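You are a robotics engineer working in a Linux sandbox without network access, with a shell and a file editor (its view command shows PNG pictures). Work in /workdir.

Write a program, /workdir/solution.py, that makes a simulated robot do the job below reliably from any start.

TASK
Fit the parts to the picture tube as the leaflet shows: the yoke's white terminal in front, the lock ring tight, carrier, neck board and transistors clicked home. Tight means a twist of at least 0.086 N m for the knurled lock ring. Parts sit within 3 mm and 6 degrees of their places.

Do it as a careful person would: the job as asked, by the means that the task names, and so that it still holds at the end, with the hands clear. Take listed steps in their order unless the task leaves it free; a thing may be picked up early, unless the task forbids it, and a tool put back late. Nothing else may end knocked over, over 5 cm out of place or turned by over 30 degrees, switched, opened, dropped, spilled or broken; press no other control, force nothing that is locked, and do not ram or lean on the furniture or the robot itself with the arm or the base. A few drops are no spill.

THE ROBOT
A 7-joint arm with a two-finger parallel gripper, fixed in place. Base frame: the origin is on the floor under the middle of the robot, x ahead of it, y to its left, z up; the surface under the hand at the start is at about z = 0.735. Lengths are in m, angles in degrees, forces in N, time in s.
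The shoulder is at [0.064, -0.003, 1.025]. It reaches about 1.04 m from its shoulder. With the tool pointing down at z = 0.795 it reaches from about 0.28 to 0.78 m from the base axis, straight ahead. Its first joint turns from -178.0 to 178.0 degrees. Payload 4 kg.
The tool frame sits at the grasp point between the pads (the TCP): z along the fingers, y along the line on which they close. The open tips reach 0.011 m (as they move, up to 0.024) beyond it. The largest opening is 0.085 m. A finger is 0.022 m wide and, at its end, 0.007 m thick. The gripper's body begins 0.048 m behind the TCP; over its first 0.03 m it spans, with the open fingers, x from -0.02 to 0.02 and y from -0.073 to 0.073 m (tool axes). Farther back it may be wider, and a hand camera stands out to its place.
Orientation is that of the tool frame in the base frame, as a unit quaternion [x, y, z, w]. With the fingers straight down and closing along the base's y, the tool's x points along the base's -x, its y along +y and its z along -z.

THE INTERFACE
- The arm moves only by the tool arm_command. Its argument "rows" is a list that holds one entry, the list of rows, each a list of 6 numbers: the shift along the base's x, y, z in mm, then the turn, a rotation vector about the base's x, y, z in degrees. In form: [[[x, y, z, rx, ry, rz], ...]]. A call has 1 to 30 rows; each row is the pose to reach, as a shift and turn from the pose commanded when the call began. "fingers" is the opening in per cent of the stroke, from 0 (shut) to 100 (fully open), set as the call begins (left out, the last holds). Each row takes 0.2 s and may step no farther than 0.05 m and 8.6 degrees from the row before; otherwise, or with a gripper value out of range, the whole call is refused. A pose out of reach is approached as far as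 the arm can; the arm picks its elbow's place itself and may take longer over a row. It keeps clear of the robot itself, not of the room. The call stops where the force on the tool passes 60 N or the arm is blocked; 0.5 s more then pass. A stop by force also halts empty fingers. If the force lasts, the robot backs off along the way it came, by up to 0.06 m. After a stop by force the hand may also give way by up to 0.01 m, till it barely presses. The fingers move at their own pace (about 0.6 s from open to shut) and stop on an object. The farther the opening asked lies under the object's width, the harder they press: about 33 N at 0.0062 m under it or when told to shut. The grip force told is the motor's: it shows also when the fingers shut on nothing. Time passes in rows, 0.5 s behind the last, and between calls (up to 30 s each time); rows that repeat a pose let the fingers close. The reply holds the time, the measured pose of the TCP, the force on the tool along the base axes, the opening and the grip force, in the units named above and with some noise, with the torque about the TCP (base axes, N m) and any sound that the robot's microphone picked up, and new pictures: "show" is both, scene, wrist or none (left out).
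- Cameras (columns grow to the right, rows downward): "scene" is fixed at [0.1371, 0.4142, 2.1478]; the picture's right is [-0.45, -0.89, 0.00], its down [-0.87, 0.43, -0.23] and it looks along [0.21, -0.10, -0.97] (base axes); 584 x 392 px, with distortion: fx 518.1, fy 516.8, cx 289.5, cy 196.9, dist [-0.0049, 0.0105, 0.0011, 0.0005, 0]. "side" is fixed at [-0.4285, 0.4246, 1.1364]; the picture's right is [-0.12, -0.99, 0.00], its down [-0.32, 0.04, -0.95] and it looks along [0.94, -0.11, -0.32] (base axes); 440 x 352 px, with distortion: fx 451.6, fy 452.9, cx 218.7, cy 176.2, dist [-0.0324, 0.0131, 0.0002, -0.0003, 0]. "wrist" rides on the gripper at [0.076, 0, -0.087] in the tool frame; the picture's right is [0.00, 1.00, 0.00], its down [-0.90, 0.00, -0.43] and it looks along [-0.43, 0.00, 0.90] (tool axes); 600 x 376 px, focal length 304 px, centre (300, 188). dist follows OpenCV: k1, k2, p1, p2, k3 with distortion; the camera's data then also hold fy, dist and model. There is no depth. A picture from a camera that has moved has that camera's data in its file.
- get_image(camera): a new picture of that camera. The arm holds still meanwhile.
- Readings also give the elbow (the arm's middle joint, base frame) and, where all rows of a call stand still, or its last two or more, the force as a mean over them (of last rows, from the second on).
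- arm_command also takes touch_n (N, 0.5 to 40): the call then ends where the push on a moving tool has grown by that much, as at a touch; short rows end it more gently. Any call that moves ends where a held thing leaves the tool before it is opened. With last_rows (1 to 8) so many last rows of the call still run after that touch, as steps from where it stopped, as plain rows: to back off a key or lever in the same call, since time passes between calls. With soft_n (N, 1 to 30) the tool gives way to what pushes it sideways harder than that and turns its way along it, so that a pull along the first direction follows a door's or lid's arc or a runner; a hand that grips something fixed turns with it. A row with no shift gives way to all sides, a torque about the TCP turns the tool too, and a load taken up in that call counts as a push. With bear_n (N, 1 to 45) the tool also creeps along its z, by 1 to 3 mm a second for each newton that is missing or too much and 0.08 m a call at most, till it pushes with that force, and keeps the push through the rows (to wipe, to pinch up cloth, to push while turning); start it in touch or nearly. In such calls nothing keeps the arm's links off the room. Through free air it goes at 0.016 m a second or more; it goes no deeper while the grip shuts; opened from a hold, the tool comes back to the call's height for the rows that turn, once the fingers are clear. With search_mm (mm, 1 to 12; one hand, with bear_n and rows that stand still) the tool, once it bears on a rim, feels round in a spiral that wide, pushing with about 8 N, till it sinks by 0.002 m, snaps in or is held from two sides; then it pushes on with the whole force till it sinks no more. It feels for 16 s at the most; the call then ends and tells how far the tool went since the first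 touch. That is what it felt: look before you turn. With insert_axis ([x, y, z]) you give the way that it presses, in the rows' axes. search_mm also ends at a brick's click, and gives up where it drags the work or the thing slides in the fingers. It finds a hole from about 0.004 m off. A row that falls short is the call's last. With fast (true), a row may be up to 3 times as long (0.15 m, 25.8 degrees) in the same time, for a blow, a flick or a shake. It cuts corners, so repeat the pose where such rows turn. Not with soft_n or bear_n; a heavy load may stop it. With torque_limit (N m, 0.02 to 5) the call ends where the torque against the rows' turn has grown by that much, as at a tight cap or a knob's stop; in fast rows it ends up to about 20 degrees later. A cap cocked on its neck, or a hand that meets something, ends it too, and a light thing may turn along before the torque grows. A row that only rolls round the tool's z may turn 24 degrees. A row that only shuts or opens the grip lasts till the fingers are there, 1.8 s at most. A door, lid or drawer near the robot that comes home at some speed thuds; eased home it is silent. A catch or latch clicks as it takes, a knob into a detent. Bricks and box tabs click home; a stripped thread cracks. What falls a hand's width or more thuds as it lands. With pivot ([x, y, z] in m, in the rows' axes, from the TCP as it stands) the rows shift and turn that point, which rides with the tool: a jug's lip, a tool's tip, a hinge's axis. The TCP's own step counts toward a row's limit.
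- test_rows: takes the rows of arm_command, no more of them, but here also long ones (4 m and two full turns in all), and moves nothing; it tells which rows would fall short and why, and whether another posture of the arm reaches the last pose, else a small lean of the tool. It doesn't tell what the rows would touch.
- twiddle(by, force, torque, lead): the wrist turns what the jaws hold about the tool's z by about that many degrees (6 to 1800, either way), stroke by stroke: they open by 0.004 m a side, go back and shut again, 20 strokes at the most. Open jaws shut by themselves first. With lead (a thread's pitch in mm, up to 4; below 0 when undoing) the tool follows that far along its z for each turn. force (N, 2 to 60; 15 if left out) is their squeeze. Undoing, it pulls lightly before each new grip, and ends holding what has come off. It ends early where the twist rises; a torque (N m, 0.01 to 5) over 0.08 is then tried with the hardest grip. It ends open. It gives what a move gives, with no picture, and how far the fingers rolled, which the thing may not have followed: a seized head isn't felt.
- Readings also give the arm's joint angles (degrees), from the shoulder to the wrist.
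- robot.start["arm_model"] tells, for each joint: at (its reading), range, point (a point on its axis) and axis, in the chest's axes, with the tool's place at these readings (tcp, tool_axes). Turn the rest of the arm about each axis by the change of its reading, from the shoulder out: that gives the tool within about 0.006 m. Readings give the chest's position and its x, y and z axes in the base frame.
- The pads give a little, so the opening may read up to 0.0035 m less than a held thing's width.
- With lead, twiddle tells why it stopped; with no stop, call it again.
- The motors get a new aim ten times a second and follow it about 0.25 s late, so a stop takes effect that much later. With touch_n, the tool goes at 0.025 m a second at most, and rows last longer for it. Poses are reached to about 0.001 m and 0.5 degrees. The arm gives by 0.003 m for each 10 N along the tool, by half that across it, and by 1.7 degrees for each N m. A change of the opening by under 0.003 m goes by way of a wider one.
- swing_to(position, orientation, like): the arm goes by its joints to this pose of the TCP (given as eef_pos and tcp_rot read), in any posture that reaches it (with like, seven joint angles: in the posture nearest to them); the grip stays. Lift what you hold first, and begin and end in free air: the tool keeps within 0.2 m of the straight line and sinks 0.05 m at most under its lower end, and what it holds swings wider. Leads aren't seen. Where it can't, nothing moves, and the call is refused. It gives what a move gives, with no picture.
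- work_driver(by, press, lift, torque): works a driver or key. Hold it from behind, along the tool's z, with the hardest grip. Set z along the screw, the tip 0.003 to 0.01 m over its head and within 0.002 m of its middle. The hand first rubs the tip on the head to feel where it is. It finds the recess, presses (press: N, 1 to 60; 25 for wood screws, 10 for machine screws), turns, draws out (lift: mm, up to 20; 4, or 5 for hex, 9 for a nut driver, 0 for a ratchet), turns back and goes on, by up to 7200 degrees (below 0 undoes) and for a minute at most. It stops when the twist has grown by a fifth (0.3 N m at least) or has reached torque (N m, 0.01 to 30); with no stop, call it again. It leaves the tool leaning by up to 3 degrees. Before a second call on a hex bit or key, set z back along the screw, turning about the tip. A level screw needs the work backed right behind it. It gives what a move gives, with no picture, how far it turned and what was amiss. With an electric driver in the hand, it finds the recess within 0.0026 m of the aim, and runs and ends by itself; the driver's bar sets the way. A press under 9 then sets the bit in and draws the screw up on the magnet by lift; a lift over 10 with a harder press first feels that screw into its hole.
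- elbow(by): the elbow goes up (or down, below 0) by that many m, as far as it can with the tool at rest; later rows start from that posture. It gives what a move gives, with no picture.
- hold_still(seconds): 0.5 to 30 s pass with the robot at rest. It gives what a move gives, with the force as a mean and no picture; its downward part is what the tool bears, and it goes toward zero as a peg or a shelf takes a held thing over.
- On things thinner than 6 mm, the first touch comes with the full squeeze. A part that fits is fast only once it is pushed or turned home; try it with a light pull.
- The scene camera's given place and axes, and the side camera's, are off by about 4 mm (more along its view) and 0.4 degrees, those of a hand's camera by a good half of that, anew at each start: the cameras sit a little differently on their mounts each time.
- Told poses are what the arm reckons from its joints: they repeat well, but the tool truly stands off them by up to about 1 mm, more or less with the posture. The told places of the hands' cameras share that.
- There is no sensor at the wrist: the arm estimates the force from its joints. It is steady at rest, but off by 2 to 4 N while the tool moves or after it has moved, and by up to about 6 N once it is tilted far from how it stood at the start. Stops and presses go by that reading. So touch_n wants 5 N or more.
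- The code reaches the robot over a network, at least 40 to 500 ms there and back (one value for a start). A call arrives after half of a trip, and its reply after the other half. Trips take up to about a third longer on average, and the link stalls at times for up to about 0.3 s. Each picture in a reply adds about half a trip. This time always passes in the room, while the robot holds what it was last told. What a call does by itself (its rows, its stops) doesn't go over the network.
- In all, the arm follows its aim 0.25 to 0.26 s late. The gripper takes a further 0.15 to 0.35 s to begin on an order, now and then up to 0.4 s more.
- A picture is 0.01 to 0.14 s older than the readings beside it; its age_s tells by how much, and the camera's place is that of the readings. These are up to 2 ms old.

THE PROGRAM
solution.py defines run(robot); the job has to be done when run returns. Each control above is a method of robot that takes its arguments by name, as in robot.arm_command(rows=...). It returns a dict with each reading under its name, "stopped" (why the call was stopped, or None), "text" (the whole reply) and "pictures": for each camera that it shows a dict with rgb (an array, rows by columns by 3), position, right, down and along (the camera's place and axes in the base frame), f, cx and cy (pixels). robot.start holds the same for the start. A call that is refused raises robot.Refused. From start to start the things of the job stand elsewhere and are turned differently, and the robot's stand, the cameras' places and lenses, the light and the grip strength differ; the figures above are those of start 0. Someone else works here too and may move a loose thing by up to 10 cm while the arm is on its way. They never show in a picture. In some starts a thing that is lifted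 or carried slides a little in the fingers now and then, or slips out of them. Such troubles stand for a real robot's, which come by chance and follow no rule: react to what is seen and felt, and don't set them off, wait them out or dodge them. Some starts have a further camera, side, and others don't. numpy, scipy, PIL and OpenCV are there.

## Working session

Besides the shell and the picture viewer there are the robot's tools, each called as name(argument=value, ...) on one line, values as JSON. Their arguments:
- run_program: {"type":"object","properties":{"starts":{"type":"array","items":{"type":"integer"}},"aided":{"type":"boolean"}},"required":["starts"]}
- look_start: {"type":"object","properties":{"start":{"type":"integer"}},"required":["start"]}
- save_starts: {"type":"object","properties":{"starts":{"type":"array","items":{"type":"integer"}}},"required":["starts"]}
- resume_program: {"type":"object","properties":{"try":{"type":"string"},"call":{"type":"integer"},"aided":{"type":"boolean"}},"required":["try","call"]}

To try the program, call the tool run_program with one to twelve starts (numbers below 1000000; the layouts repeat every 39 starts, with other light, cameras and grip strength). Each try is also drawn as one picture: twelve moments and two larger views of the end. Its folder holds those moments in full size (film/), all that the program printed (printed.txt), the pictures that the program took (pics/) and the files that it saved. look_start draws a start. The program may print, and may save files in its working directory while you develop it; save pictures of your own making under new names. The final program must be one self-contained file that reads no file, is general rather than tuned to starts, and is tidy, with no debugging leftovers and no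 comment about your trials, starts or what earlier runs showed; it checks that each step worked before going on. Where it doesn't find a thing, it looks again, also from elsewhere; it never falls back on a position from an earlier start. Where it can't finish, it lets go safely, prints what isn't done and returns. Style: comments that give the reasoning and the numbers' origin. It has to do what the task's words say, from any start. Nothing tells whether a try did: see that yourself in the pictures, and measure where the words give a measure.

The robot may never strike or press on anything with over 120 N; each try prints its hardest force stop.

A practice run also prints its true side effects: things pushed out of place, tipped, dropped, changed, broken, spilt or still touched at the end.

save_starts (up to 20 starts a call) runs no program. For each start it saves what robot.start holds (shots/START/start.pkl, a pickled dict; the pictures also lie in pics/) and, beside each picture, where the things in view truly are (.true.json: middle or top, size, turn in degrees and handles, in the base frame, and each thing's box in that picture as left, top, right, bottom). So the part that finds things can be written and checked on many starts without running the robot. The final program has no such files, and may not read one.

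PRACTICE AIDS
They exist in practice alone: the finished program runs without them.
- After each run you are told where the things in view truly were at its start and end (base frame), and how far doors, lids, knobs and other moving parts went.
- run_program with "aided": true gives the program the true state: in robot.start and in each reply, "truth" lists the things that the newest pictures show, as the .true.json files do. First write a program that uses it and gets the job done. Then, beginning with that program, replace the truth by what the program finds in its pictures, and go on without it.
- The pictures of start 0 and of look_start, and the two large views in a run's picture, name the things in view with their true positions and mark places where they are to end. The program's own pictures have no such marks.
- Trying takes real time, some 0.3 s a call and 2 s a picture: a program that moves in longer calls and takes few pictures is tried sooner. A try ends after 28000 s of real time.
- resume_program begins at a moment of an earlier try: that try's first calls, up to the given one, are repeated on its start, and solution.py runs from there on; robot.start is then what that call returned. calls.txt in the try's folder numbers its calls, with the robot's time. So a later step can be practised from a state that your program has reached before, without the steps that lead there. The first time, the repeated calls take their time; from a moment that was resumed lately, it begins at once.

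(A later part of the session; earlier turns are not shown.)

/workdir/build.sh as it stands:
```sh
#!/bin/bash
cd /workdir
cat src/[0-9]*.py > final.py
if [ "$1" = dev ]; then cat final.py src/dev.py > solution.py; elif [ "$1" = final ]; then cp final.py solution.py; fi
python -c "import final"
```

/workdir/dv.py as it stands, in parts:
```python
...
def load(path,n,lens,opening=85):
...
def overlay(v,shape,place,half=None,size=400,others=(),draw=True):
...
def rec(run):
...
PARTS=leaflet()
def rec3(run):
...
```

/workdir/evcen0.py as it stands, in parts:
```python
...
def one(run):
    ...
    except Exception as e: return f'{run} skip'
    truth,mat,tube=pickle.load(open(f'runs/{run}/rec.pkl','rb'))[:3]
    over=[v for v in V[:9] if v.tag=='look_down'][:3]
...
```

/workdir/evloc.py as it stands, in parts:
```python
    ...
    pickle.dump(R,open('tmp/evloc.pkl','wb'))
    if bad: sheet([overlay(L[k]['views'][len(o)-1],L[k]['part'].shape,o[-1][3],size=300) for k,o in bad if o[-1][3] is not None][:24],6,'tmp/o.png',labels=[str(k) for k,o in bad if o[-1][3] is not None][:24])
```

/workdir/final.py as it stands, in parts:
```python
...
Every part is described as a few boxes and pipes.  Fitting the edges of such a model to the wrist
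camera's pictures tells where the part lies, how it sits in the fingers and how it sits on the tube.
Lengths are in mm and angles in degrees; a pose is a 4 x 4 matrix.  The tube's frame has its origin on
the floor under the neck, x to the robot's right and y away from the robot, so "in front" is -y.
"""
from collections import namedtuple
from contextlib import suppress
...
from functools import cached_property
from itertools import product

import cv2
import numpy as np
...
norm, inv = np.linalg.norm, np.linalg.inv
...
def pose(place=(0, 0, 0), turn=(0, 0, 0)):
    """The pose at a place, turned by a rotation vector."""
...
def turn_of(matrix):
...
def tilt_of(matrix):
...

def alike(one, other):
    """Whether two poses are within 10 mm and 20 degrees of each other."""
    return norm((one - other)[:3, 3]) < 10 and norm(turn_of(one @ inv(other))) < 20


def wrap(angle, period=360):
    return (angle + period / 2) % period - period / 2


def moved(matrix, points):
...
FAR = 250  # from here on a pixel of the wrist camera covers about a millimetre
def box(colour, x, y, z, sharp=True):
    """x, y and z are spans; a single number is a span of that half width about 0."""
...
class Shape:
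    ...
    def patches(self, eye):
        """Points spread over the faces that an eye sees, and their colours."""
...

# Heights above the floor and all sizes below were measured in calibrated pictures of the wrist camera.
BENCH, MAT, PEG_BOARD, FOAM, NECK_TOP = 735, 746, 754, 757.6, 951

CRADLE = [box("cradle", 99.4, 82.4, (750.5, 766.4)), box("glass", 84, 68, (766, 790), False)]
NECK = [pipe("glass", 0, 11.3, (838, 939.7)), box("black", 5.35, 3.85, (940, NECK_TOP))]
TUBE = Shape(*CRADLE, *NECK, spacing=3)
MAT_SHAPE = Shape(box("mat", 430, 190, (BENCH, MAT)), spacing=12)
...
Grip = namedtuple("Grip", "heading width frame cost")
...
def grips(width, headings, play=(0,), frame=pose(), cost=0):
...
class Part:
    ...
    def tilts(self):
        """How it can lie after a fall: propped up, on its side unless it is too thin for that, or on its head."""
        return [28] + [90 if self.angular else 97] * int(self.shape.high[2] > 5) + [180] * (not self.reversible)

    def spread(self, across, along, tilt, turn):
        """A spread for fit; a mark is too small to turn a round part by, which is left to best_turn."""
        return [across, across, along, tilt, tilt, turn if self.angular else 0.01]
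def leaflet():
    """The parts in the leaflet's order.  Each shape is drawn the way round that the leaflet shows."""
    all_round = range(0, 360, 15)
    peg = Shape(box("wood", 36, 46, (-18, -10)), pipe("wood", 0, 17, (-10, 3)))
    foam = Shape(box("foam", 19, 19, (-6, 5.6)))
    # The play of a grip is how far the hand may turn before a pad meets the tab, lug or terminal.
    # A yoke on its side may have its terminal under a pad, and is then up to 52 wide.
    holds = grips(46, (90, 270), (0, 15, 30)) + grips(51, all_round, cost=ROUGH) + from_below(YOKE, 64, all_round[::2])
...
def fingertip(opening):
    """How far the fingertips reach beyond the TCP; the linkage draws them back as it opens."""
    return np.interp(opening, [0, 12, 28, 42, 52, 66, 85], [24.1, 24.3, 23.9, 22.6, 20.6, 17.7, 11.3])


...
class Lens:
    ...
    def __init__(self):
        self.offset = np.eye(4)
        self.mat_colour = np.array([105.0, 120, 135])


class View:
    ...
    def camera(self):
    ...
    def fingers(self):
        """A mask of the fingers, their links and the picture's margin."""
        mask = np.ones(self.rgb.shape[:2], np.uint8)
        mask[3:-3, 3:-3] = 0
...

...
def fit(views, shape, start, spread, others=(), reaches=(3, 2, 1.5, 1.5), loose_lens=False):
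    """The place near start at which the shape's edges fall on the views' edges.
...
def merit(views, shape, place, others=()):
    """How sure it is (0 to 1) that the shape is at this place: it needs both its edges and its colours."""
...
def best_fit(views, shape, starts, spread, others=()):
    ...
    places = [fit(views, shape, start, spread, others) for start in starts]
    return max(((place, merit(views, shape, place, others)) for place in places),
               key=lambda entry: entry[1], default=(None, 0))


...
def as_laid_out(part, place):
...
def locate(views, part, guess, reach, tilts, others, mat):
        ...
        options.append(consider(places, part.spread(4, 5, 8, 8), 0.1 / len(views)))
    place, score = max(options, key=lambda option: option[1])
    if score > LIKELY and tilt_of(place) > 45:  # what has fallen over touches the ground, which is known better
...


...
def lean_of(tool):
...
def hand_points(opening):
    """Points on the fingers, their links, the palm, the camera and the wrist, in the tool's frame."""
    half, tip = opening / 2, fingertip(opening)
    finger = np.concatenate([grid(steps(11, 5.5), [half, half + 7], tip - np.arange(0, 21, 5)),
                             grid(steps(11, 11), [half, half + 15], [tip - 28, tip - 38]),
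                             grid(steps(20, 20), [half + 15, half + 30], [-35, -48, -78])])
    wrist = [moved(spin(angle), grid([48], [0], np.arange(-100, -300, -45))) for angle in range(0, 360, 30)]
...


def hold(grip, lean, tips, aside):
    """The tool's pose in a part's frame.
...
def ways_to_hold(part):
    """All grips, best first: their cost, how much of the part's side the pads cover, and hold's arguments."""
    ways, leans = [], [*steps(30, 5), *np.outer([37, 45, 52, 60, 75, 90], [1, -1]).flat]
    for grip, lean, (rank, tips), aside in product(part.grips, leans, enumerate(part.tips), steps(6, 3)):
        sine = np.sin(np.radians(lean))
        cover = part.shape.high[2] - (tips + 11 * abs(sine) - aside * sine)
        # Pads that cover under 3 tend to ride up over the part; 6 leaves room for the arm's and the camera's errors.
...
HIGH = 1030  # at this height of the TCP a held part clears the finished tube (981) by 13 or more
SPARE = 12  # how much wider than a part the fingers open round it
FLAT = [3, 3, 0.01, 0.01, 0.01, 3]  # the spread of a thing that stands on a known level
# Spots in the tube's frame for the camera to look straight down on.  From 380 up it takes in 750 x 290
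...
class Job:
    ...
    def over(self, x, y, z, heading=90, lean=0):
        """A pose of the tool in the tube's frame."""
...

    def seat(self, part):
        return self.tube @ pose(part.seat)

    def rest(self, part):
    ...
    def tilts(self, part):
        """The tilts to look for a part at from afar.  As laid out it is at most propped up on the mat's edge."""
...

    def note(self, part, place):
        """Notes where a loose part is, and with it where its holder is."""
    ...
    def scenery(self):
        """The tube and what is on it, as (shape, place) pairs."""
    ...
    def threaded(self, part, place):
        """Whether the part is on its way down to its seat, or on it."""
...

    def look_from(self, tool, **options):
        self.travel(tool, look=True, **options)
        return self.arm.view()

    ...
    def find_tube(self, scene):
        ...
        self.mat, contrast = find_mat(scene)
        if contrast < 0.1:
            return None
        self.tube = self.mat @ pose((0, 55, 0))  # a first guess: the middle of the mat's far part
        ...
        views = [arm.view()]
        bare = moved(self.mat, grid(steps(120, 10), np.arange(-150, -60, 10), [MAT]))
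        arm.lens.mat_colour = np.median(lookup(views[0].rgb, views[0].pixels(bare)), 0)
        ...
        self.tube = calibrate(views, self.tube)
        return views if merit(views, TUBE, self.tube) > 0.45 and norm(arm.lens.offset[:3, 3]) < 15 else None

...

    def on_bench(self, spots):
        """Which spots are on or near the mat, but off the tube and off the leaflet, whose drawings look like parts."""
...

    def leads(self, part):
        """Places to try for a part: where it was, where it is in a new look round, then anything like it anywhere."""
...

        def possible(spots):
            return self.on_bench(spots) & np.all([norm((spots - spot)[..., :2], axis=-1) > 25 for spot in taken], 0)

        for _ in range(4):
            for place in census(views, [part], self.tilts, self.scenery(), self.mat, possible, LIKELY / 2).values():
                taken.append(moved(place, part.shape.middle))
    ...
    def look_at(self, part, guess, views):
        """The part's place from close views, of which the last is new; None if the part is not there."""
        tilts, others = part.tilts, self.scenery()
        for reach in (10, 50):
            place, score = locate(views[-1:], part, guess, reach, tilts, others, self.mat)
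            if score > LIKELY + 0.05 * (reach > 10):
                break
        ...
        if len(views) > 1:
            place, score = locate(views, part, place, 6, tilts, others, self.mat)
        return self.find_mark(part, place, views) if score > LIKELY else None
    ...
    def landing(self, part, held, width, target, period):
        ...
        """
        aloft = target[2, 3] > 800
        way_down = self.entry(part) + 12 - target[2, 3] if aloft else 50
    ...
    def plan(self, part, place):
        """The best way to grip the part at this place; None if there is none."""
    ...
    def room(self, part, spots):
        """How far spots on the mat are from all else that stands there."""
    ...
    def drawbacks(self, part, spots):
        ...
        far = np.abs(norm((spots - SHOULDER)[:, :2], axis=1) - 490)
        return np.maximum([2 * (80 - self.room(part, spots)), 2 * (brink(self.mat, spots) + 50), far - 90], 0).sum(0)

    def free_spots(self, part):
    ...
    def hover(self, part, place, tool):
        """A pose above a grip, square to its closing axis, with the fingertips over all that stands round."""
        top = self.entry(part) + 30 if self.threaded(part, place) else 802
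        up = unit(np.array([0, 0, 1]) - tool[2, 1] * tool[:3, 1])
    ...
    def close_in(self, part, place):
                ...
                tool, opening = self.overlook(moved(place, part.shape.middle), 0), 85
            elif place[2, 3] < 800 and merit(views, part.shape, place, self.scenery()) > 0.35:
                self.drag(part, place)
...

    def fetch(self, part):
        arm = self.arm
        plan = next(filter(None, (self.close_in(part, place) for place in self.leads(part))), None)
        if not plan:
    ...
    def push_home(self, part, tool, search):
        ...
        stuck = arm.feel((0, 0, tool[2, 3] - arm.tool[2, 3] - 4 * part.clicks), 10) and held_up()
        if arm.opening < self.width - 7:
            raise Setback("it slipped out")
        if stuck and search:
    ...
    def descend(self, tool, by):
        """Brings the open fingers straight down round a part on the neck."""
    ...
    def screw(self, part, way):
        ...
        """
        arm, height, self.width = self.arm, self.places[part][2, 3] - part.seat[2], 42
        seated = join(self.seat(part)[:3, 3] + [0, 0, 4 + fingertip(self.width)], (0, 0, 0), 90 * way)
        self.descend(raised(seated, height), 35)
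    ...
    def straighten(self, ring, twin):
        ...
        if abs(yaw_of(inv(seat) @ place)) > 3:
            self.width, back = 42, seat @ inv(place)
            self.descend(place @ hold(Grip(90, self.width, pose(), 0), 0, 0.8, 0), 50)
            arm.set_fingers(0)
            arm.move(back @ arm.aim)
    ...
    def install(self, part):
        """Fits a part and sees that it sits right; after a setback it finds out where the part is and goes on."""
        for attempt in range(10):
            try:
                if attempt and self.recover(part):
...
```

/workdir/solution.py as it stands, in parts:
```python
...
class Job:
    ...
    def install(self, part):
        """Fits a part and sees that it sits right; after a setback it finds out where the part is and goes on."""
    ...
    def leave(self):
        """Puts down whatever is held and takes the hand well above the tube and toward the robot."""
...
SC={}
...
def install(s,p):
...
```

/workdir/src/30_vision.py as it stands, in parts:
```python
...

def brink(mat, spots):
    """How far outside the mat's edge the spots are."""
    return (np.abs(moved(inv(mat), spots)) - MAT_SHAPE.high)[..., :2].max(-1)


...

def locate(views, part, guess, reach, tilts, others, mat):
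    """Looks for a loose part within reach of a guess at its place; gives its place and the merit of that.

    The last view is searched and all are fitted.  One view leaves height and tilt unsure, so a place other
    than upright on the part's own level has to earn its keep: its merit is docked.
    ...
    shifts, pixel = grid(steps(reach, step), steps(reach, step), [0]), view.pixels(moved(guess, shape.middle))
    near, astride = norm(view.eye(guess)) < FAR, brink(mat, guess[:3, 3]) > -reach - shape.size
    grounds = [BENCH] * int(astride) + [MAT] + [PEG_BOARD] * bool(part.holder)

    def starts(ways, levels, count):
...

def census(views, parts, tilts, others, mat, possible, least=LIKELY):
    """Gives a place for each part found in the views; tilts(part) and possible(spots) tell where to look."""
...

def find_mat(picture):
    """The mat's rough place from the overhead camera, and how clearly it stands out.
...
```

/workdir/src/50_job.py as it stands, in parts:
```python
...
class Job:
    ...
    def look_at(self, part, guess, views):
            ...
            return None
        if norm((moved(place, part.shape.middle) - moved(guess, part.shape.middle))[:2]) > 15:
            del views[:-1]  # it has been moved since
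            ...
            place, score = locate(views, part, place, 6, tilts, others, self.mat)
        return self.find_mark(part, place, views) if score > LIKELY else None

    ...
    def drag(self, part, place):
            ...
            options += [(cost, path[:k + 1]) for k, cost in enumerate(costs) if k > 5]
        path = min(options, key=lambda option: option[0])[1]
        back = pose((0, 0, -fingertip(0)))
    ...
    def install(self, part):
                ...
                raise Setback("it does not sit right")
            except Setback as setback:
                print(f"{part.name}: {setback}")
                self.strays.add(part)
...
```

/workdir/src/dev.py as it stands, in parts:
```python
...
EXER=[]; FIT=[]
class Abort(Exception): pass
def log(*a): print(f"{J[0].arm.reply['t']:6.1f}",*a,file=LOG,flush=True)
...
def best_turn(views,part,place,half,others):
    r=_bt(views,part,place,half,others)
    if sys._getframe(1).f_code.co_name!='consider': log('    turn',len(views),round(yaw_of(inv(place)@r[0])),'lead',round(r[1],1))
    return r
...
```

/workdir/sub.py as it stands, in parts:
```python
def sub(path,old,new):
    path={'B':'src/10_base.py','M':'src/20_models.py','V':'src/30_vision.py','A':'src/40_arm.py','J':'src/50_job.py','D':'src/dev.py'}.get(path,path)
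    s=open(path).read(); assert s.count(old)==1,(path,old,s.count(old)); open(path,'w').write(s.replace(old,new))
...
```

```bash
cd /workdir; cat > tmp/e.py <<'P'
from sub import *
sub('M','''BENCH, MAT, PEG_BOARD, FOAM, NECK_TOP = 735, 746, 754, 757.6, 951

CRADLE = [box("cradle", 99.4, 82.4, (750.5, 766.4))''','''BENCH, MAT, PEG_BOARD, FOAM, RIM, NECK_TOP = 735, 746, 754, 757.6, 766.4, 951

CRADLE = [box("cradle", 99.4, 82.4, (750.5, RIM))''')
sub('V','''def brink(mat, spots):
    """How far outside the mat's edge the spots are."""
    return (np.abs(moved(inv(mat), spots)) - MAT_SHAPE.high)[..., :2].max(-1)
''','''def outside(shape, place, spots):
    """How far the spots are outside the outline of an oblong thing, seen from above."""
    return (np.abs(moved(inv(place), spots)) - shape.high)[..., :2].max(-1)
''')
sub('V','''def locate(views, part, guess, reach, tilts, others, mat):
    """Looks for a loose part within reach of a guess at its place; gives its place and the merit of that.

    The last view''','''def locate(views, part, guess, reach, tilts, grounds, others):
    """Looks for a loose part within reach of a guess, on any of these levels; gives its place and the merit of that.

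    The last view''')
sub('V','''    near, astride = norm(view.eye(guess)) < FAR, brink(mat, guess[:3, 3]) > -reach - shape.size
    grounds = [BENCH] * int(astride) + [MAT] + [PEG_BOARD] * bool(part.holder)
''','''    near = norm(view.eye(guess)) < FAR
''')
s=open('src/30_vision.py').read()
a=s.index('def census('); b=s.index('def find_mat(')
open('src/30_vision.py','w').write(s[:a]+'''def share_out(finds, parts, enough):
    """Each part takes the best (merit, shape, place) of its shape whose spot no better find has claimed."""
    places, spots = {}, []
    for score, shape, place in sorted(finds, key=lambda find: -find[0]):
        spot = moved(place, shape.middle)
        takers = [part for part in parts if part.shape is shape and part not in places]
        if takers and score > enough and all(norm((spot - other)[:2]) > 22 for other in spots):
            places[takers[0]] = place
            spots.append(spot)
    return places, spots


'''+s[b:])
sub('J','''    def note(self, part, place):''','''    def grounds(self, part, place, reach):
        """The levels that the part can lie on within reach of a place, lowest first."""
        spot = moved(place, part.shape.middle)
        near = {BENCH: outside(MAT_SHAPE, self.mat, spot) > -reach - part.shape.size, MAT: True,
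                PEG_BOARD: part.holder, RIM: outside(TUBE, self.tube, spot) < part.shape.size / 2}
        return [level for level in near if near[level]]

    def note(self, part, place):''')
between('J','''    def on_bench(self, spots):''','''    def leads(''','''    def on_bench(self, spots, margin=5):
        """Which spots are on or near the mat, this far off the tube and off the leaflet, which has parts drawn on it."""
        along, across, _ = np.moveaxis(moved(inv(self.mat), spots), -1, 0)
        beside, behind, _ = np.moveaxis(moved(inv(self.leaflet), spots), -1, 0)
        off_leaflet = (behind < -12) | (behind < 150) & (np.abs(beside) > 220 + behind / 2)
        return (np.abs(along) < 600) & (across > -190) & off_leaflet & (outside(TUBE, self.tube, spots) > margin)

    def find(self, views, part, guess, reach, tilts):
        return locate(views, part, guess, reach, tilts, self.grounds(part, guess, reach), self.scenery())

    def census(self, views, parts, possible, least=LIKELY):
        """Gives a place for each of the parts that the views show at a possible spot."""
        leads, finds = [], []
        for part, view in product({part.shape: part for part in parts}.values(), views):
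            eyes = [(0, -99, 380)] + [(0, -99, -380)] * (180 in self.tilts(part))
            for colours in {frozenset(part.shape.patches(np.array(eye))[1]) for eye in eyes}:
                spots = sightings(view, part, colours, possible)[:7]
                leads += [(rank, part, view, spot) for rank, spot in enumerate(spots)]
        # One ring-shaped part can pass for another up to a merit of 0.65, and more easily if it may be tilted.
        # So all that stand upright claim their spots first, and only the rest is looked for at a tilt.
        for tilted, enough in ((False, 0.7), (True, 0.42)):
            for _, part, view, spot in sorted(leads, key=lambda lead: lead[0]):
                places, spots = share_out(finds, parts, enough)
                if any(norm((spot - other)[:2]) < 25 for other in spots) \\
                        or all(twin in places for twin in parts if twin.shape is part.shape):
                    continue
                guess = pose(spot, turn_of(self.mat)) @ pose(-part.shape.middle)
                place, score = self.find([view], part, guess, 30, self.tilts(part) if tilted else [])
                if score > least:
                    middle = moved(place, [part.shape.middle])
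                    if (possible(middle) & view.shows(middle)).all():
                        finds.append((score, part.shape, place))
        return share_out(finds, parts, least)[0]

    def take_stock(self, views):
        """Notes where the loose parts are."""
        self.places = {}
        for part, place in self.census(views, self.parts[len(self.fitted):], self.on_bench).items():
            self.note(part, place)

''')
sub('J','''        def possible(spots):
            return self.on_bench(spots) & np.all([norm((spots - spot)[..., :2], axis=-1) > 25 for spot in taken], 0)
''','''        def possible(spots):
            """A part can also lodge between the glass and the cradle's rim, the outer 20 of the tube's outline."""
            untried = np.all([norm((spots - spot)[..., :2], axis=-1) > 25 for spot in taken], 0)
            return self.on_bench(spots, -25) & untried
''')
sub('J','''census(views, [part], self.tilts, self.scenery(), self.mat, possible, LIKELY / 2)''','''self.census(views, [part], possible, LIKELY / 2)''')
sub('J','''        tilts, others = part.tilts, self.scenery()
        for reach in (10, 50):
            place, score = locate(views[-1:], part, guess, reach, tilts, others, self.mat)
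''','''        for reach in (10, 50):
            place, score = self.find(views[-1:], part, guess, reach, part.tilts)
''')
sub('J','''locate(views, part, place, 6, tilts, others, self.mat)''','''self.find(views, part, place, 6, part.tilts)''')
sub('J','''        return np.maximum([2 * (80 - self.room(part, spots)), 2 * (brink(self.mat, spots) + 50), far - 90], 0).sum(0)
''','''        room, edge = self.room(part, spots), outside(MAT_SHAPE, self.mat, spots)
        return np.maximum([2 * (80 - room), 2 * (edge + 50), far - 90], 0).sum(0)
''')
sub('D',"""    if sys._getframe(1).f_code.co_name!='consider'""","""    if sys._getframe(1).f_code.co_name!='consider'""")
P
./py tmp/e.py; ./build.sh dev; grep -n "brink\|census(" src/*.py evloc.py evcen.py evcen0.py; cat > tmp/t70.py <<'P'
from dv import *
run='040_start204'; V=rec3(run); truth,mat,tube=pickle.load(open(f'runs/{run}/rec.pkl','rb'))[:3]
j=Job.__new__(Job); j.parts=PARTS; j.tube,j.mat=tube,mat; j.leaflet=find_leaflet(V[:8],mat)
j.places={}; j.homes={}; j.fitted=PARTS[:15]; p=PARTS[15]; j.strays={p}; j.shunned=[]
t=time.time(); r=j.census(V[78:84],[p],lambda s:j.on_bench(s,-25),LIKELY/2); print(time.time()-t)
pl=r[p]; print(inv(tube)@pl,tilt_of(pl))
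pl,s=j.find(V[79:83],p,pl,6,p.tilts); print(inv(tube)@pl,tilt_of(pl),s)
class A: aim=V[82].tool
j.arm=A; pn=j.plan(p,pl); print(pn and (pn.cost,pn.width,pn.direct,lean_of(pn.tool),inv(tube)@pn.tool))
sheet([overlay(v,p.shape,pl,half=30) for v in V[79:83]],4,'tmp/o.png')
pickle.dump((j.mat,j.tube,j.leaflet,V[82].lens.offset,V[82].lens.mat_colour),open('tmp/state.pkl','wb'))
P
./py tmp/t70.py; grep -n " 99[0-9]\.\| 100[0-9]\." runs/040_start204/calls.txt
```

```text
src/50_job.py:187:    def census(self, views, parts, possible, least=LIKELY):
src/50_job.py:214:        for part, place in self.census(views, self.parts[len(self.fitted):], self.on_bench).items():
src/50_job.py:235:            for place in self.census(views, [part], possible, LIKELY / 2).values():
12.934478998184204
[[ -0.04   1.     0.    87.29]
 [ -1.    -0.04  -0.   -17.24]
 [ -0.    -0.     1.   751.3 ]
 [  0.     0.     0.     1.  ]] 5.193302344775284e-06
[[  0.18  -0.89   0.41  83.36]
 [  0.98   0.19  -0.01 -19.68]
 [ -0.07   0.4    0.91 746.89]
 [  0.     0.     0.     1.  ]] 24.148372451099313 0.30190162410941235
None
299:299 990.2 s arm_command
300:300 993.6 s arm_command
301:301 995.7 s arm_command
302:302 998.3 s arm_command
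303:303 1000.2 s arm_command
304:304 1001.6 s arm_command
305:305 1007.2 s arm_command
```

```bash
cd /workdir; cat > resume.py <<'P'
# ./py resume.py RUN n_fitted : dev solution that goes on from a resumed moment with the part n lost
from dv import *
import sys,subprocess
run,n=sys.argv[1],int(sys.argv[2]); V=rec3(run); truth,mat,tube=pickle.load(open(f'runs/{run}/rec.pkl','rb'))[:3]
v=[v for v in V if v.n==n][0]
subprocess.run(['./build.sh','dev'])
A=lambda m:f'np.array({np.asarray(m).tolist()})'
open('solution.py','a').write(f'''

def _run(robot):
    job=Job(robot); job.mat,job.tube,job.leaflet={A(mat)},{A(v.tube)},{A(find_leaflet(V[:8],mat))}
    job.arm.lens.offset,job.arm.lens.mat_colour={A(v.lens.offset)},{A(v.lens.mat_colour)}
    SC['fix']={A(v.fix)}; job.fitted=job.parts[:{n}]; job.width=12; job.strays.add(job.parts[{n}])
    job.install(job.parts[{n}]); job.leave()
''')
P
./py resume.py 040_start204 15; tail -8 solution.py | cut -c1-150
```

```text
        pickle.dump((robot.start.get('truth'),J[0].mat,J[0].tube,REC),open('rec.pkl','wb'))


def _run(robot):
    job=Job(robot); job.mat,job.tube,job.leaflet=np.array([[0.7067723779378481, 0.7074410263130172, 8.559475126720742e-06, 439.0289967348098], [-0.707
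    job.arm.lens.offset,job.arm.lens.mat_colour=np.array([[0.9999905308981591, 0.0034387473756830877, -0.0026670452759961563, 1.9305050660078917], [-0
    SC['fix']=np.array([[0.9999997550731845, 0.000699456466336987, -2.4783516844739265e-05, -0.0028630055904841356], [-0.0006994558972387282, 0.999999
    job.install(job.parts[15]); job.leave()
```

resume_program(try="040_start204", call=304, aided=true)

```text
start 204: the program crashed; ended at 1002 s after 0 calls; force stops 0; side effects: none; picture: runs/041_start204/film.png
truly, at the start (base frame, m): picture tube middle [0.479, 0.38, 0.848], turned -45.0 degrees; deflection yoke middle [0.553, 0.193, 0.769], turned -80.0 degrees; yoke clamp middle [0.619, 0.311, 0.751], turned 53.0 degrees; black magnet ring middle [0.284, 0.624, 0.765], turned -45.0 degrees; black magnet ring middle [0.27, 0.511, 0.765], turned -45.0 degrees; white spacer ring middle [0.171, 0.61, 0.765], turned -45.0 degrees; red magnet ring middle [0.383, 0.525, 0.765], turned -45.0 degrees; red magnet ring middle [0.22, 0.56, 0.765], turned -45.0 degrees; white spacer ring middle [0.334, 0.574, 0.765], turned -45.0 degrees; blue magnet ring middle [0.319, 0.461, 0.765], turned -45.0 degrees; blue magnet ring middle [0.234, 0.673, 0.765], turned -45.0 degrees; ring carrier middle [0.626, 0.148, 0.767], turned -45.0 degrees; knurled lock ring middle [0.69, 0.232, 0.751], turned -134.0 degrees; neck board middle [0.769, 0.154, 0.757], turned -45.0 degrees; red gun transistor middle [0.714, 0.099, 0.765], turned -45.0 degrees; green gun transistor middle [0.66, 0.046, 0.765], turned -45.0 degrees
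truly, at the end (base frame, m): picture tube middle [0.479, 0.38, 0.848], turned -45.0 degrees; deflection yoke middle [0.479, 0.38, 0.861], turned -45.0 degrees; yoke clamp middle [0.481, 0.378, 0.889], turned -45.0 degrees; black magnet ring middle [0.479, 0.38, 0.9], turned -45.0 degrees; black magnet ring middle [0.479, 0.38, 0.903], turned -46.0 degrees; white spacer ring middle [0.479, 0.38, 0.906], turned -64.0 degrees; red magnet ring middle [0.479, 0.38, 0.909], turned -45.0 degrees; red magnet ring middle [0.479, 0.38, 0.912], turned -46.0 degrees; white spacer ring middle [0.479, 0.38, 0.915], turned -45.0 degrees; blue magnet ring middle [0.479, 0.38, 0.921], turned -45.0 degrees; blue magnet ring middle [0.479, 0.38, 0.918], turned -45.0 degrees; ring carrier middle [0.479, 0.38, 0.915], turned -45.0 degrees; knurled lock ring middle [0.479, 0.38, 0.927], turned -146.0 degrees; neck board middle [0.479, 0.38, 0.953], turned -45.0 degrees; red gun transistor middle [0.459, 0.391, 0.968], turned -45.0 degrees; green gun transistor middle [0.474, 0.376, 0.968], turned -45.0 degrees
Traceback (most recent call last):
  File "solution.py", line 1883, in run
    else: _run(robot)
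          ~~~~^^^^^^^
  File "solution.py", line 1894, in _run
    job.install(job.parts[15]); job.leave()
    ~~~~~~~~~~~^^^^^^^^^^^^^^^
  File "solution.py", line 1834, in install
    rng=np.random.default_rng(int(s.robot.start['pictures']['wrist']['rgb'].sum())+SEED+len(s.fitted))
                                  ~~~~~~~~~~~~~~~~~~~~~~~~~^^^^^^^^^
KeyError: 'wrist'
```

```bash
cd /workdir; sed -i "s/int(s.robot.start\['pictures'\]\['wrist'\]\['rgb'\].sum())/int(s.arm.lens.offset[0,3]**2*1e6)/g" src/dev.py; ./py resume.py 040_start204 15; grep -c "offset\[0,3\]" solution.py
```

```text
2
```

resume_program(try="040_start204", call=304, aided=true)

```text
start 204: the program ran to its end; ended at 1180 s after 23 calls; force stops 0; side effects: none; picture: runs/042_start204/film.png
truly, at the start (base frame, m): picture tube middle [0.479, 0.38, 0.848], turned -45.0 degrees; deflection yoke middle [0.553, 0.193, 0.769], turned -80.0 degrees; yoke clamp middle [0.619, 0.311, 0.751], turned 53.0 degrees; black magnet ring middle [0.284, 0.624, 0.765], turned -45.0 degrees; black magnet ring middle [0.27, 0.511, 0.765], turned -45.0 degrees; white spacer ring middle [0.171, 0.61, 0.765], turned -45.0 degrees; red magnet ring middle [0.383, 0.525, 0.765], turned -45.0 degrees; red magnet ring middle [0.22, 0.56, 0.765], turned -45.0 degrees; white spacer ring middle [0.334, 0.574, 0.765], turned -45.0 degrees; blue magnet ring middle [0.319, 0.461, 0.765], turned -45.0 degrees; blue magnet ring middle [0.234, 0.673, 0.765], turned -45.0 degrees; ring carrier middle [0.626, 0.148, 0.767], turned -45.0 degrees; knurled lock ring middle [0.69, 0.232, 0.751], turned -134.0 degrees; neck board middle [0.769, 0.154, 0.757], turned -45.0 degrees; red gun transistor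 middle [0.714, 0.099, 0.765], turned -45.0 degrees; green gun transistor middle [0.66, 0.046, 0.765], turned -45.0 degrees
truly, at the end (base frame, m): picture tube middle [0.479, 0.38, 0.848], turned -45.0 degrees; deflection yoke middle [0.479, 0.381, 0.861], turned -45.0 degrees; yoke clamp middle [0.481, 0.378, 0.889], turned -45.0 degrees; ring carrier middle [0.479, 0.38, 0.915], turned -45.0 degrees; knurled lock ring middle [0.479, 0.38, 0.927], turned -146.0 degrees; neck board middle [0.479, 0.38, 0.953], turned -45.0 degrees; red gun transistor middle [0.459, 0.391, 0.968], turned -45.0 degrees; green gun transistor middle [0.474, 0.376, 0.968], turned -45.0 degrees; blue gun transistor middle [0.49, 0.361, 0.968], turned -44.0 degrees; blue work board middle [0.44, 0.341, 0.74], turned -45.0 degrees; ring stand middle [0.277, 0.567, 0.756], turned -45.0 degrees; tube leaflet middle [0.647, 0.569, 0.868], turned -46.0 degrees
```

```bash
cd /workdir; cut -c1-170 runs/042_start204/log.txt
```

```text
1001.6 == blue transistor
1018.7   swing J [  5  27   2  70 -20  65  47]
1019.9 stock: missing ['blue transistor'] 68s
1057.1   plan None 3.6s
1076.9   locate#6 1 10 [ 96.6 -21.3 751.3] y76.3 t0.0 0.35 [0.37, 0.38, 0.33, 0.32, 0.36, 0.0] 
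1076.9   plan c37 w14 lean 25 roll 91 inpart [  0.  -15.7  38.6] y90.0 t25.0 1.1s
1086.3   locate#7 1 10 [ 95.2 -16.9 767.5] y-11.6 t0.8 0.42 [0.52, 0.3, 0.26, 0.32, 0.51, 0.17] ERR[ 1.3 -0.3 -0.4] y-0.4 truetilt 0
1086.3   locate#7 2 6 [ 93.4 -25.8 768.1] y167.1 t23.0 0.35 [0.34, 0.4, 0.31, 0.21, 0.32, 0.35] ERR[-0.5 -9.1  0.1] y-1.7 truetilt 0
1086.3   plan c40 w12 lean 27 roll 88 inpart [-12.1   0.   38.3] y0.0 t15.0 0.5s
1120.6   locate#8 1 10 [ 96.1 -17.9 764.1] y167.6 t1.8 0.37 [0.47, 0.45, 0.28, 0.32, 0.43, 0.17] ERR[ 2.2 -1.3 -3.9] y-1.1 truetilt 0
1120.6   locate#8 3 6 [ 93.5 -25.4 768.6] y166.3 t22.0 0.33 [0.36, 0.27, 0.27, 0.26, 0.23, 0.3] ERR[-0.4 -8.8  0.6] y-2.5 truetilt 0
1120.6   plan c39 w12 lean 28 roll 86 inpart [-13.9   0.   38.6] y-0.0 t20.0 0.6s
1158.5   fetched w 12.0 J [ 16  68 -24  41   4  95  88]
1161.9   in_hand#9 True change [0.5 1.5 0. ] y0.1 t0.3 [0.53, 0.5] ERR[0.8 0.9 0.4] y0.4 truetilt 2
1161.9     track [0.1 0.4 0. ] y0.2 t0.0 [0.62]
1167.4      > heard: snap
1167.4     lag [0.1 0.2 3.9] shift [  0.    0.  -21.7]
1168.8     lag [ 0.1  0.  11. ] shift [ 0.   0.  -7.3]
1168.8   release w 12.0 at [-0.2  0.4  0.1] y180.0 t0.7 F [-3.0, -3.4, 17.9]
1177.8     track [-0.2 -0.5  0. ] y-0.4 t0.0 [0.47]
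1177.8   inspect#10 True [-0.  0.  0.] y0.9 t0.0 [0.59, 0.6] ERR[ 0.7 -0.4 -0.5] y-0.1 truetilt 0
1180.3 end; real 263
```

```bash
cd /workdir; sed -n '/def look_at/,/def in_hand/p' src/50_job.py; cat > tmp/e.py <<'P'
from sub import *
between('J','''        if norm((moved(place, part.shape.middle) - moved(guess, part.shape.middle))[:2]) > 15:''','''        return self.find_mark(part, place, views) if score > LIKELY''','''        starts = [place]
        if norm((moved(place, part.shape.middle) - moved(guess, part.shape.middle))[:2]) > 15:
            del views[:-1]  # it has been moved since
            self.strays.add(part)
        elif len(views) > 1:  # the earlier views' estimate is the surer one, unless the two are far apart
            starts = [guess] if alike(guess, place) else [guess, place]
        # Unless it stands as laid out, it takes two sides to tell its height and tilt.
        if len(views) == 1 and not as_laid_out(part, place):
            self.another_view(views, place[:3, 3])
        if len(views) > 1:
            place, score = max((self.find(views, part, start, 6, part.tilts) for start in starts), key=second)
''')
sub('B','''def wrap(angle, period=360):''','''def wrap(angle, period=360):''')
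sub('B','''from itertools import product
''','''from itertools import product
from operator import itemgetter
''')
sub('J',''', key=second)''',''', key=itemgetter(1))''')
sub('V','''    return max(((place, merit(views, shape, place, others)) for place in places),
               key=lambda entry: entry[1], default=(None, 0))''','''    return max(((place, merit(views, shape, place, others)) for place in places), key=itemgetter(1), default=(None, 0))''')
sub('V','''max(options, key=lambda option: option[1])''','''max(options, key=itemgetter(1))''')
sub('J','''sorted(leads, key=lambda lead: lead[0])''','''sorted(leads, key=itemgetter(0))''')
sub('J','''min(options, key=lambda option: option[0])''','''min(options, key=itemgetter(0))''')
sub('J','''    except Setback as setback:
        print(f"Stopped: {setback}. Not done:",''','''    except Exception as trouble:  # whatever it was, the hand still has to let go and get clear
        print(f"Stopped: {trouble}. Not done:",''')
sub('D','class Abort(Exception)','class Abort(BaseException)')
P
./py tmp/e.py; ./build.sh final; awk 'length>120 {print FILENAME":"FNR": "$0}' src/[0-9]*.py; sed -n '/def look_at/,/def in_hand/p' src/50_job.py
```

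```text
    def look_at(self, part, guess, views):
        """The part's place from close views, of which the last is new; None if the part is not there."""
        for reach in (10, 50):
            place, score = self.find(views[-1:], part, guess, reach, part.tilts)
            if score > LIKELY + 0.05 * (reach > 10):
                break
        else:
            return None
        if norm((moved(place, part.shape.middle) - moved(guess, part.shape.middle))[:2]) > 15:
            del views[:-1]  # it has been moved since
            self.strays.add(part)
        elif len(views) > 1:
            place = guess
        # Unless it stands as laid out, it takes two sides to tell its height and tilt.
        if len(views) == 1 and not as_laid_out(part, place):
            self.another_view(views, place[:3, 3])
        if len(views) > 1:
            place, score = self.find(views, part, place, 6, part.tilts)
        return self.find_mark(part, place, views) if score > LIKELY else None

    def in_hand(self, view, part):
src/50_job.py:178:         """Which spots are on or near the mat, this far off the tube and off the leaflet, which has parts drawn on it."""
    def look_at(self, part, guess, views):
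        """The part's place from close views, of which the last is new; None if the part is not there."""
        for reach in (10, 50):
            place, score = self.find(views[-1:], part, guess, reach, part.tilts)
            if score > LIKELY + 0.05 * (reach > 10):
                break
        else:
            return None
        starts = [place]
        if norm((moved(place, part.shape.middle) - moved(guess, part.shape.middle))[:2]) > 15:
            del views[:-1]  # it has been moved since
            self.strays.add(part)
        elif len(views) > 1:  # the earlier views' estimate is the surer one, unless the two are far apart
            starts = [guess] if alike(guess, place) else [guess, place]
        # Unless it stands as laid out, it takes two sides to tell its height and tilt.
        if len(views) == 1 and not as_laid_out(part, place):
            self.another_view(views, place[:3, 3])
        if len(views) > 1:
            place, score = max((self.find(views, part, start, 6, part.tilts) for start in starts), key=itemgetter(1))
        return self.find_mark(part, place, views) if score > LIKELY else None

    def in_hand(self, view, part):
```

```bash
cd /workdir; cat > tmp/e.py <<'P'
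from sub import *
sub('B','''camera's pictures tells where the part lies, how it sits in the fingers and how it sits on the tube.
''','''camera's pictures tells where the part lies, how it sits in the fingers and how it sits on the tube.
Each part is looked at from close by, gripped, measured in the hand, lowered by touch and then inspected.
A part that has been moved, has slipped out or sits askew is looked for anew and fitted again.

''')
sub('B','''def alike(one, other):
    """Whether two poses are within 10 mm and 20 degrees of each other."""''','''def alike(one, other):
    """Whether two poses are so near each other that a view from one, or a fit started at one, serves for both."""''')
sub('M','''# Heights above the floor and all sizes below were measured in calibrated pictures of the wrist camera.
''','''# Heights above the floor and all sizes below were measured in calibrated pictures of the wrist camera.
# The parts lie on a blue mat: the rings on a peg board, the transistors in foam, the tube in a cradle with a rim.
''')
sub('M','''        """How it can lie after a fall: propped up, on its side unless it is too thin for that, or on its head."""
''','''        """How it can lie after a fall: propped up, on its side unless it is too thin for that, or on its head.

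        A ring propped on the mat's edge, 11 high, leans by about 28; a flange tips a round part a little past 90.
        """
''')
sub('M','''    """The parts in the leaflet's order.  Each shape is drawn the way round that the leaflet shows."""
''','''    """The parts in the leaflet's order.  Each shape is drawn the way round that the leaflet shows.

    The yoke rests on the tube's funnel at 838 and each further part on the one before; the board sits on the
    neck's plug.  A grip's width is the part's own where the pads meet it.
    """
''')
sub('V','''    """How far the fingertips reach beyond the TCP; the linkage draws them back as it opens."""
''','''    """How far the fingertips reach beyond the TCP: their linkage's arc, from 24 shut to 11 wide open."""
''')
sub('V','''        self.mat_colour = np.array([105.0, 120, 135])
''','''        self.mat_colour = None
''')
sub('V','''        """A mask of the fingers, their links and the picture's margin."""
''','''        """A mask of the fingers, their links and the picture's margin; the sizes are the gripper's, plus about 1."""
''')
sub('A','''    """Points on the fingers, their links, the palm, the camera and the wrist, in the tool's frame."""
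''','''    """Points on the fingers, their links, the palm, the camera and the wrist, in the tool's frame.

    A finger is 22 by 7, the palm 48 behind the TCP, and the camera 76 off the axis and 87 back.
    """
''')
sub('A','''    """All grips, best first: their cost, how much of the part's side the pads cover, and hold's arguments."""
''','''    """All grips, best first: their cost, how much of the part's side the pads cover, and hold's arguments.

    The hand leans where a part is too far off to reach from straight above, or has fallen over.
    """
''')
sub('J','''SPARE = 12  # how much wider than a part the fingers open round it
''','''ALOFT = 802  # from this height on a thing is over all loose parts, of which the yoke is the tallest (792)
SPARE = 12  # how much wider than a part the fingers open round it
LOST = 7  # fingers this much closer than a part's width have lost it: twice what the pads give
''')
sub('J','''aloft = target[2, 3] > 800''','''aloft = target[2, 3] > ALOFT''')
sub('J','''if self.threaded(part, place) else 802''','''if self.threaded(part, place) else ALOFT''')
sub('J','''elif place[2, 3] < 800 and''','''elif place[2, 3] < ALOFT and''')
sub('J','''        if arm.opening < self.width - 7:
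            raise''','''        if arm.opening < self.width - LOST:
            raise''')
sub('J','''arm.opening < self.width - 7:
            self.held = None''','''arm.opening < self.width - LOST:
            self.held = None''')
sub('J','''self.places[part][2, 3] - part.seat[2], 42
''','''self.places[part][2, 3] - part.seat[2], part.grips[0].width
''')
sub('J','''            self.width, back = 42, seat @ inv(place)
            self.descend(place @ hold(Grip(90, self.width, pose(), 0), 0, 0.8, 0), 50)
''','''            self.width, back = ring.grips[0].width, seat @ inv(place)
            self.descend(place @ hold(ring.grips[0], 0, ring.tips[-1], 0), 50)
''')
sub('J','''"""Which spots are on or near the mat, this far off the tube and off the leaflet, which has parts drawn on it."""''',
'''"""Which spots are on or near the mat, this far off the tube, and off the leaflet with its drawings of parts."""''')
sub('J','''    def find(self, views, part, guess, reach, tilts):
''','''    def find(self, views, part, guess, reach, tilts):
        """The loose part's place near a guess, and the merit of that."""
''')
sub('J','''    def fetch(self, part):
''','''    def fetch(self, part):
        """Finds the part, grips it and checks by the fingers' opening that they have it."""
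''')
sub('J','''    def look_from(self, tool, **options):
''','''    def look_from(self, tool, **options):
        """The wrist camera's view with the tool at this pose."""
''')
sub('J','''    def seat(self, part):
''','''    def seat(self, part):
        """Where the part belongs."""
''')
sub('J','''        bare = moved(self.mat''','''        # The strip in front of the tube gives the mat's colour in this light.
        bare = moved(self.mat''')
sub('J','''        if contrast < 0.1:
''','''        if contrast < 0.1:  # the mat in plain view gives twice that or more
''')
sub('J','''        return views if merit(views, TUBE''','''        # The camera's told place is off by a few mm, so 15 means a wrong fit.
        return views if merit(views, TUBE''')
sub('J','''        for attempt in range(10):
            try:''','''        for attempt in range(10):  # righting a fallen part alone can take four grips
            try:''')
P
./py tmp/e.py; ./build.sh final; awk 'length>120 {print FILENAME":"FNR": "$0}' src/[0-9]*.py; cat > tmp/t71.py <<'P'
from dv import *
import tools
c=[]
for d in sorted(glob.glob('shots/*'))[:14]:
    s=pickle.load(open(d+'/start.pkl','rb')); c.append(round(float(find_mat(s['pictures']['scene'])[1]),2))
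print(sorted(c)); print(PARTS[3].grips[0],PARTS[3].tips,PARTS[11].grips[0].width)
P
./py tmp/t71.py; grep -n "Lens()" src/*.py
```

```text
[0.25, 0.25, 0.27, 0.27, 0.28, 0.28, 0.28, 0.29, 0.3, 0.3, 0.31, 0.31, 0.32, 0.37]
Grip(heading=90, width=42, frame=array([[1., 0., 0., 0.],
       [0., 1., 0., 0.],
       [0., 0., 1., 0.],
       [0., 0., 0., 1.]]), cost=0.0) (-3.5, -2, 0.8) 42
src/40_arm.py:137:        self.robot, self.lens, self.clicks = robot, Lens(), 0
src/50_job.py:137:        arm.lens = Lens()
```

```bash
cd /workdir && ls && wc -l solution.py && python3 -c "import ast;ast.parse(open('solution.py').read());print('ok')" && grep -n "truth\|DROP\|open(" solution.py | head
```

```text
build.sh
cal1.py
dv.py
e1.py
e2.py
e3.py
e4.py
e5.py
e6.py
e7.py
evcen.py
evcen0.py
evloc.py
explib.py
final.py
fitlib.py
lays.py
lbad.py
lg.sh
log.txt
lx.sh
m2.py
pics
plansim.py
probe.py
py
resume.py
runs
shots
solution.py
src
src_bak_0410
src_bak_0630
src_bak_0750
start0
sub.py
t1.py
t10.py
t11.py
t12.py
t13.py
t14.py
t15.py
t16.py
t17.py
t18.py
t19.py
t2.py
t20.py
t21.py
t22.py
t23.py
t24.py
t25.py
t26.py
t27.py
t28.py
t29.py
t3.py
t30.py
t31.py
t32.py
t33.py
t4.py
t5.py
t6.py
t7.py
t8.py
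t9.py
tmp
tools.py
v1.py
1754 solution.py
ok
```

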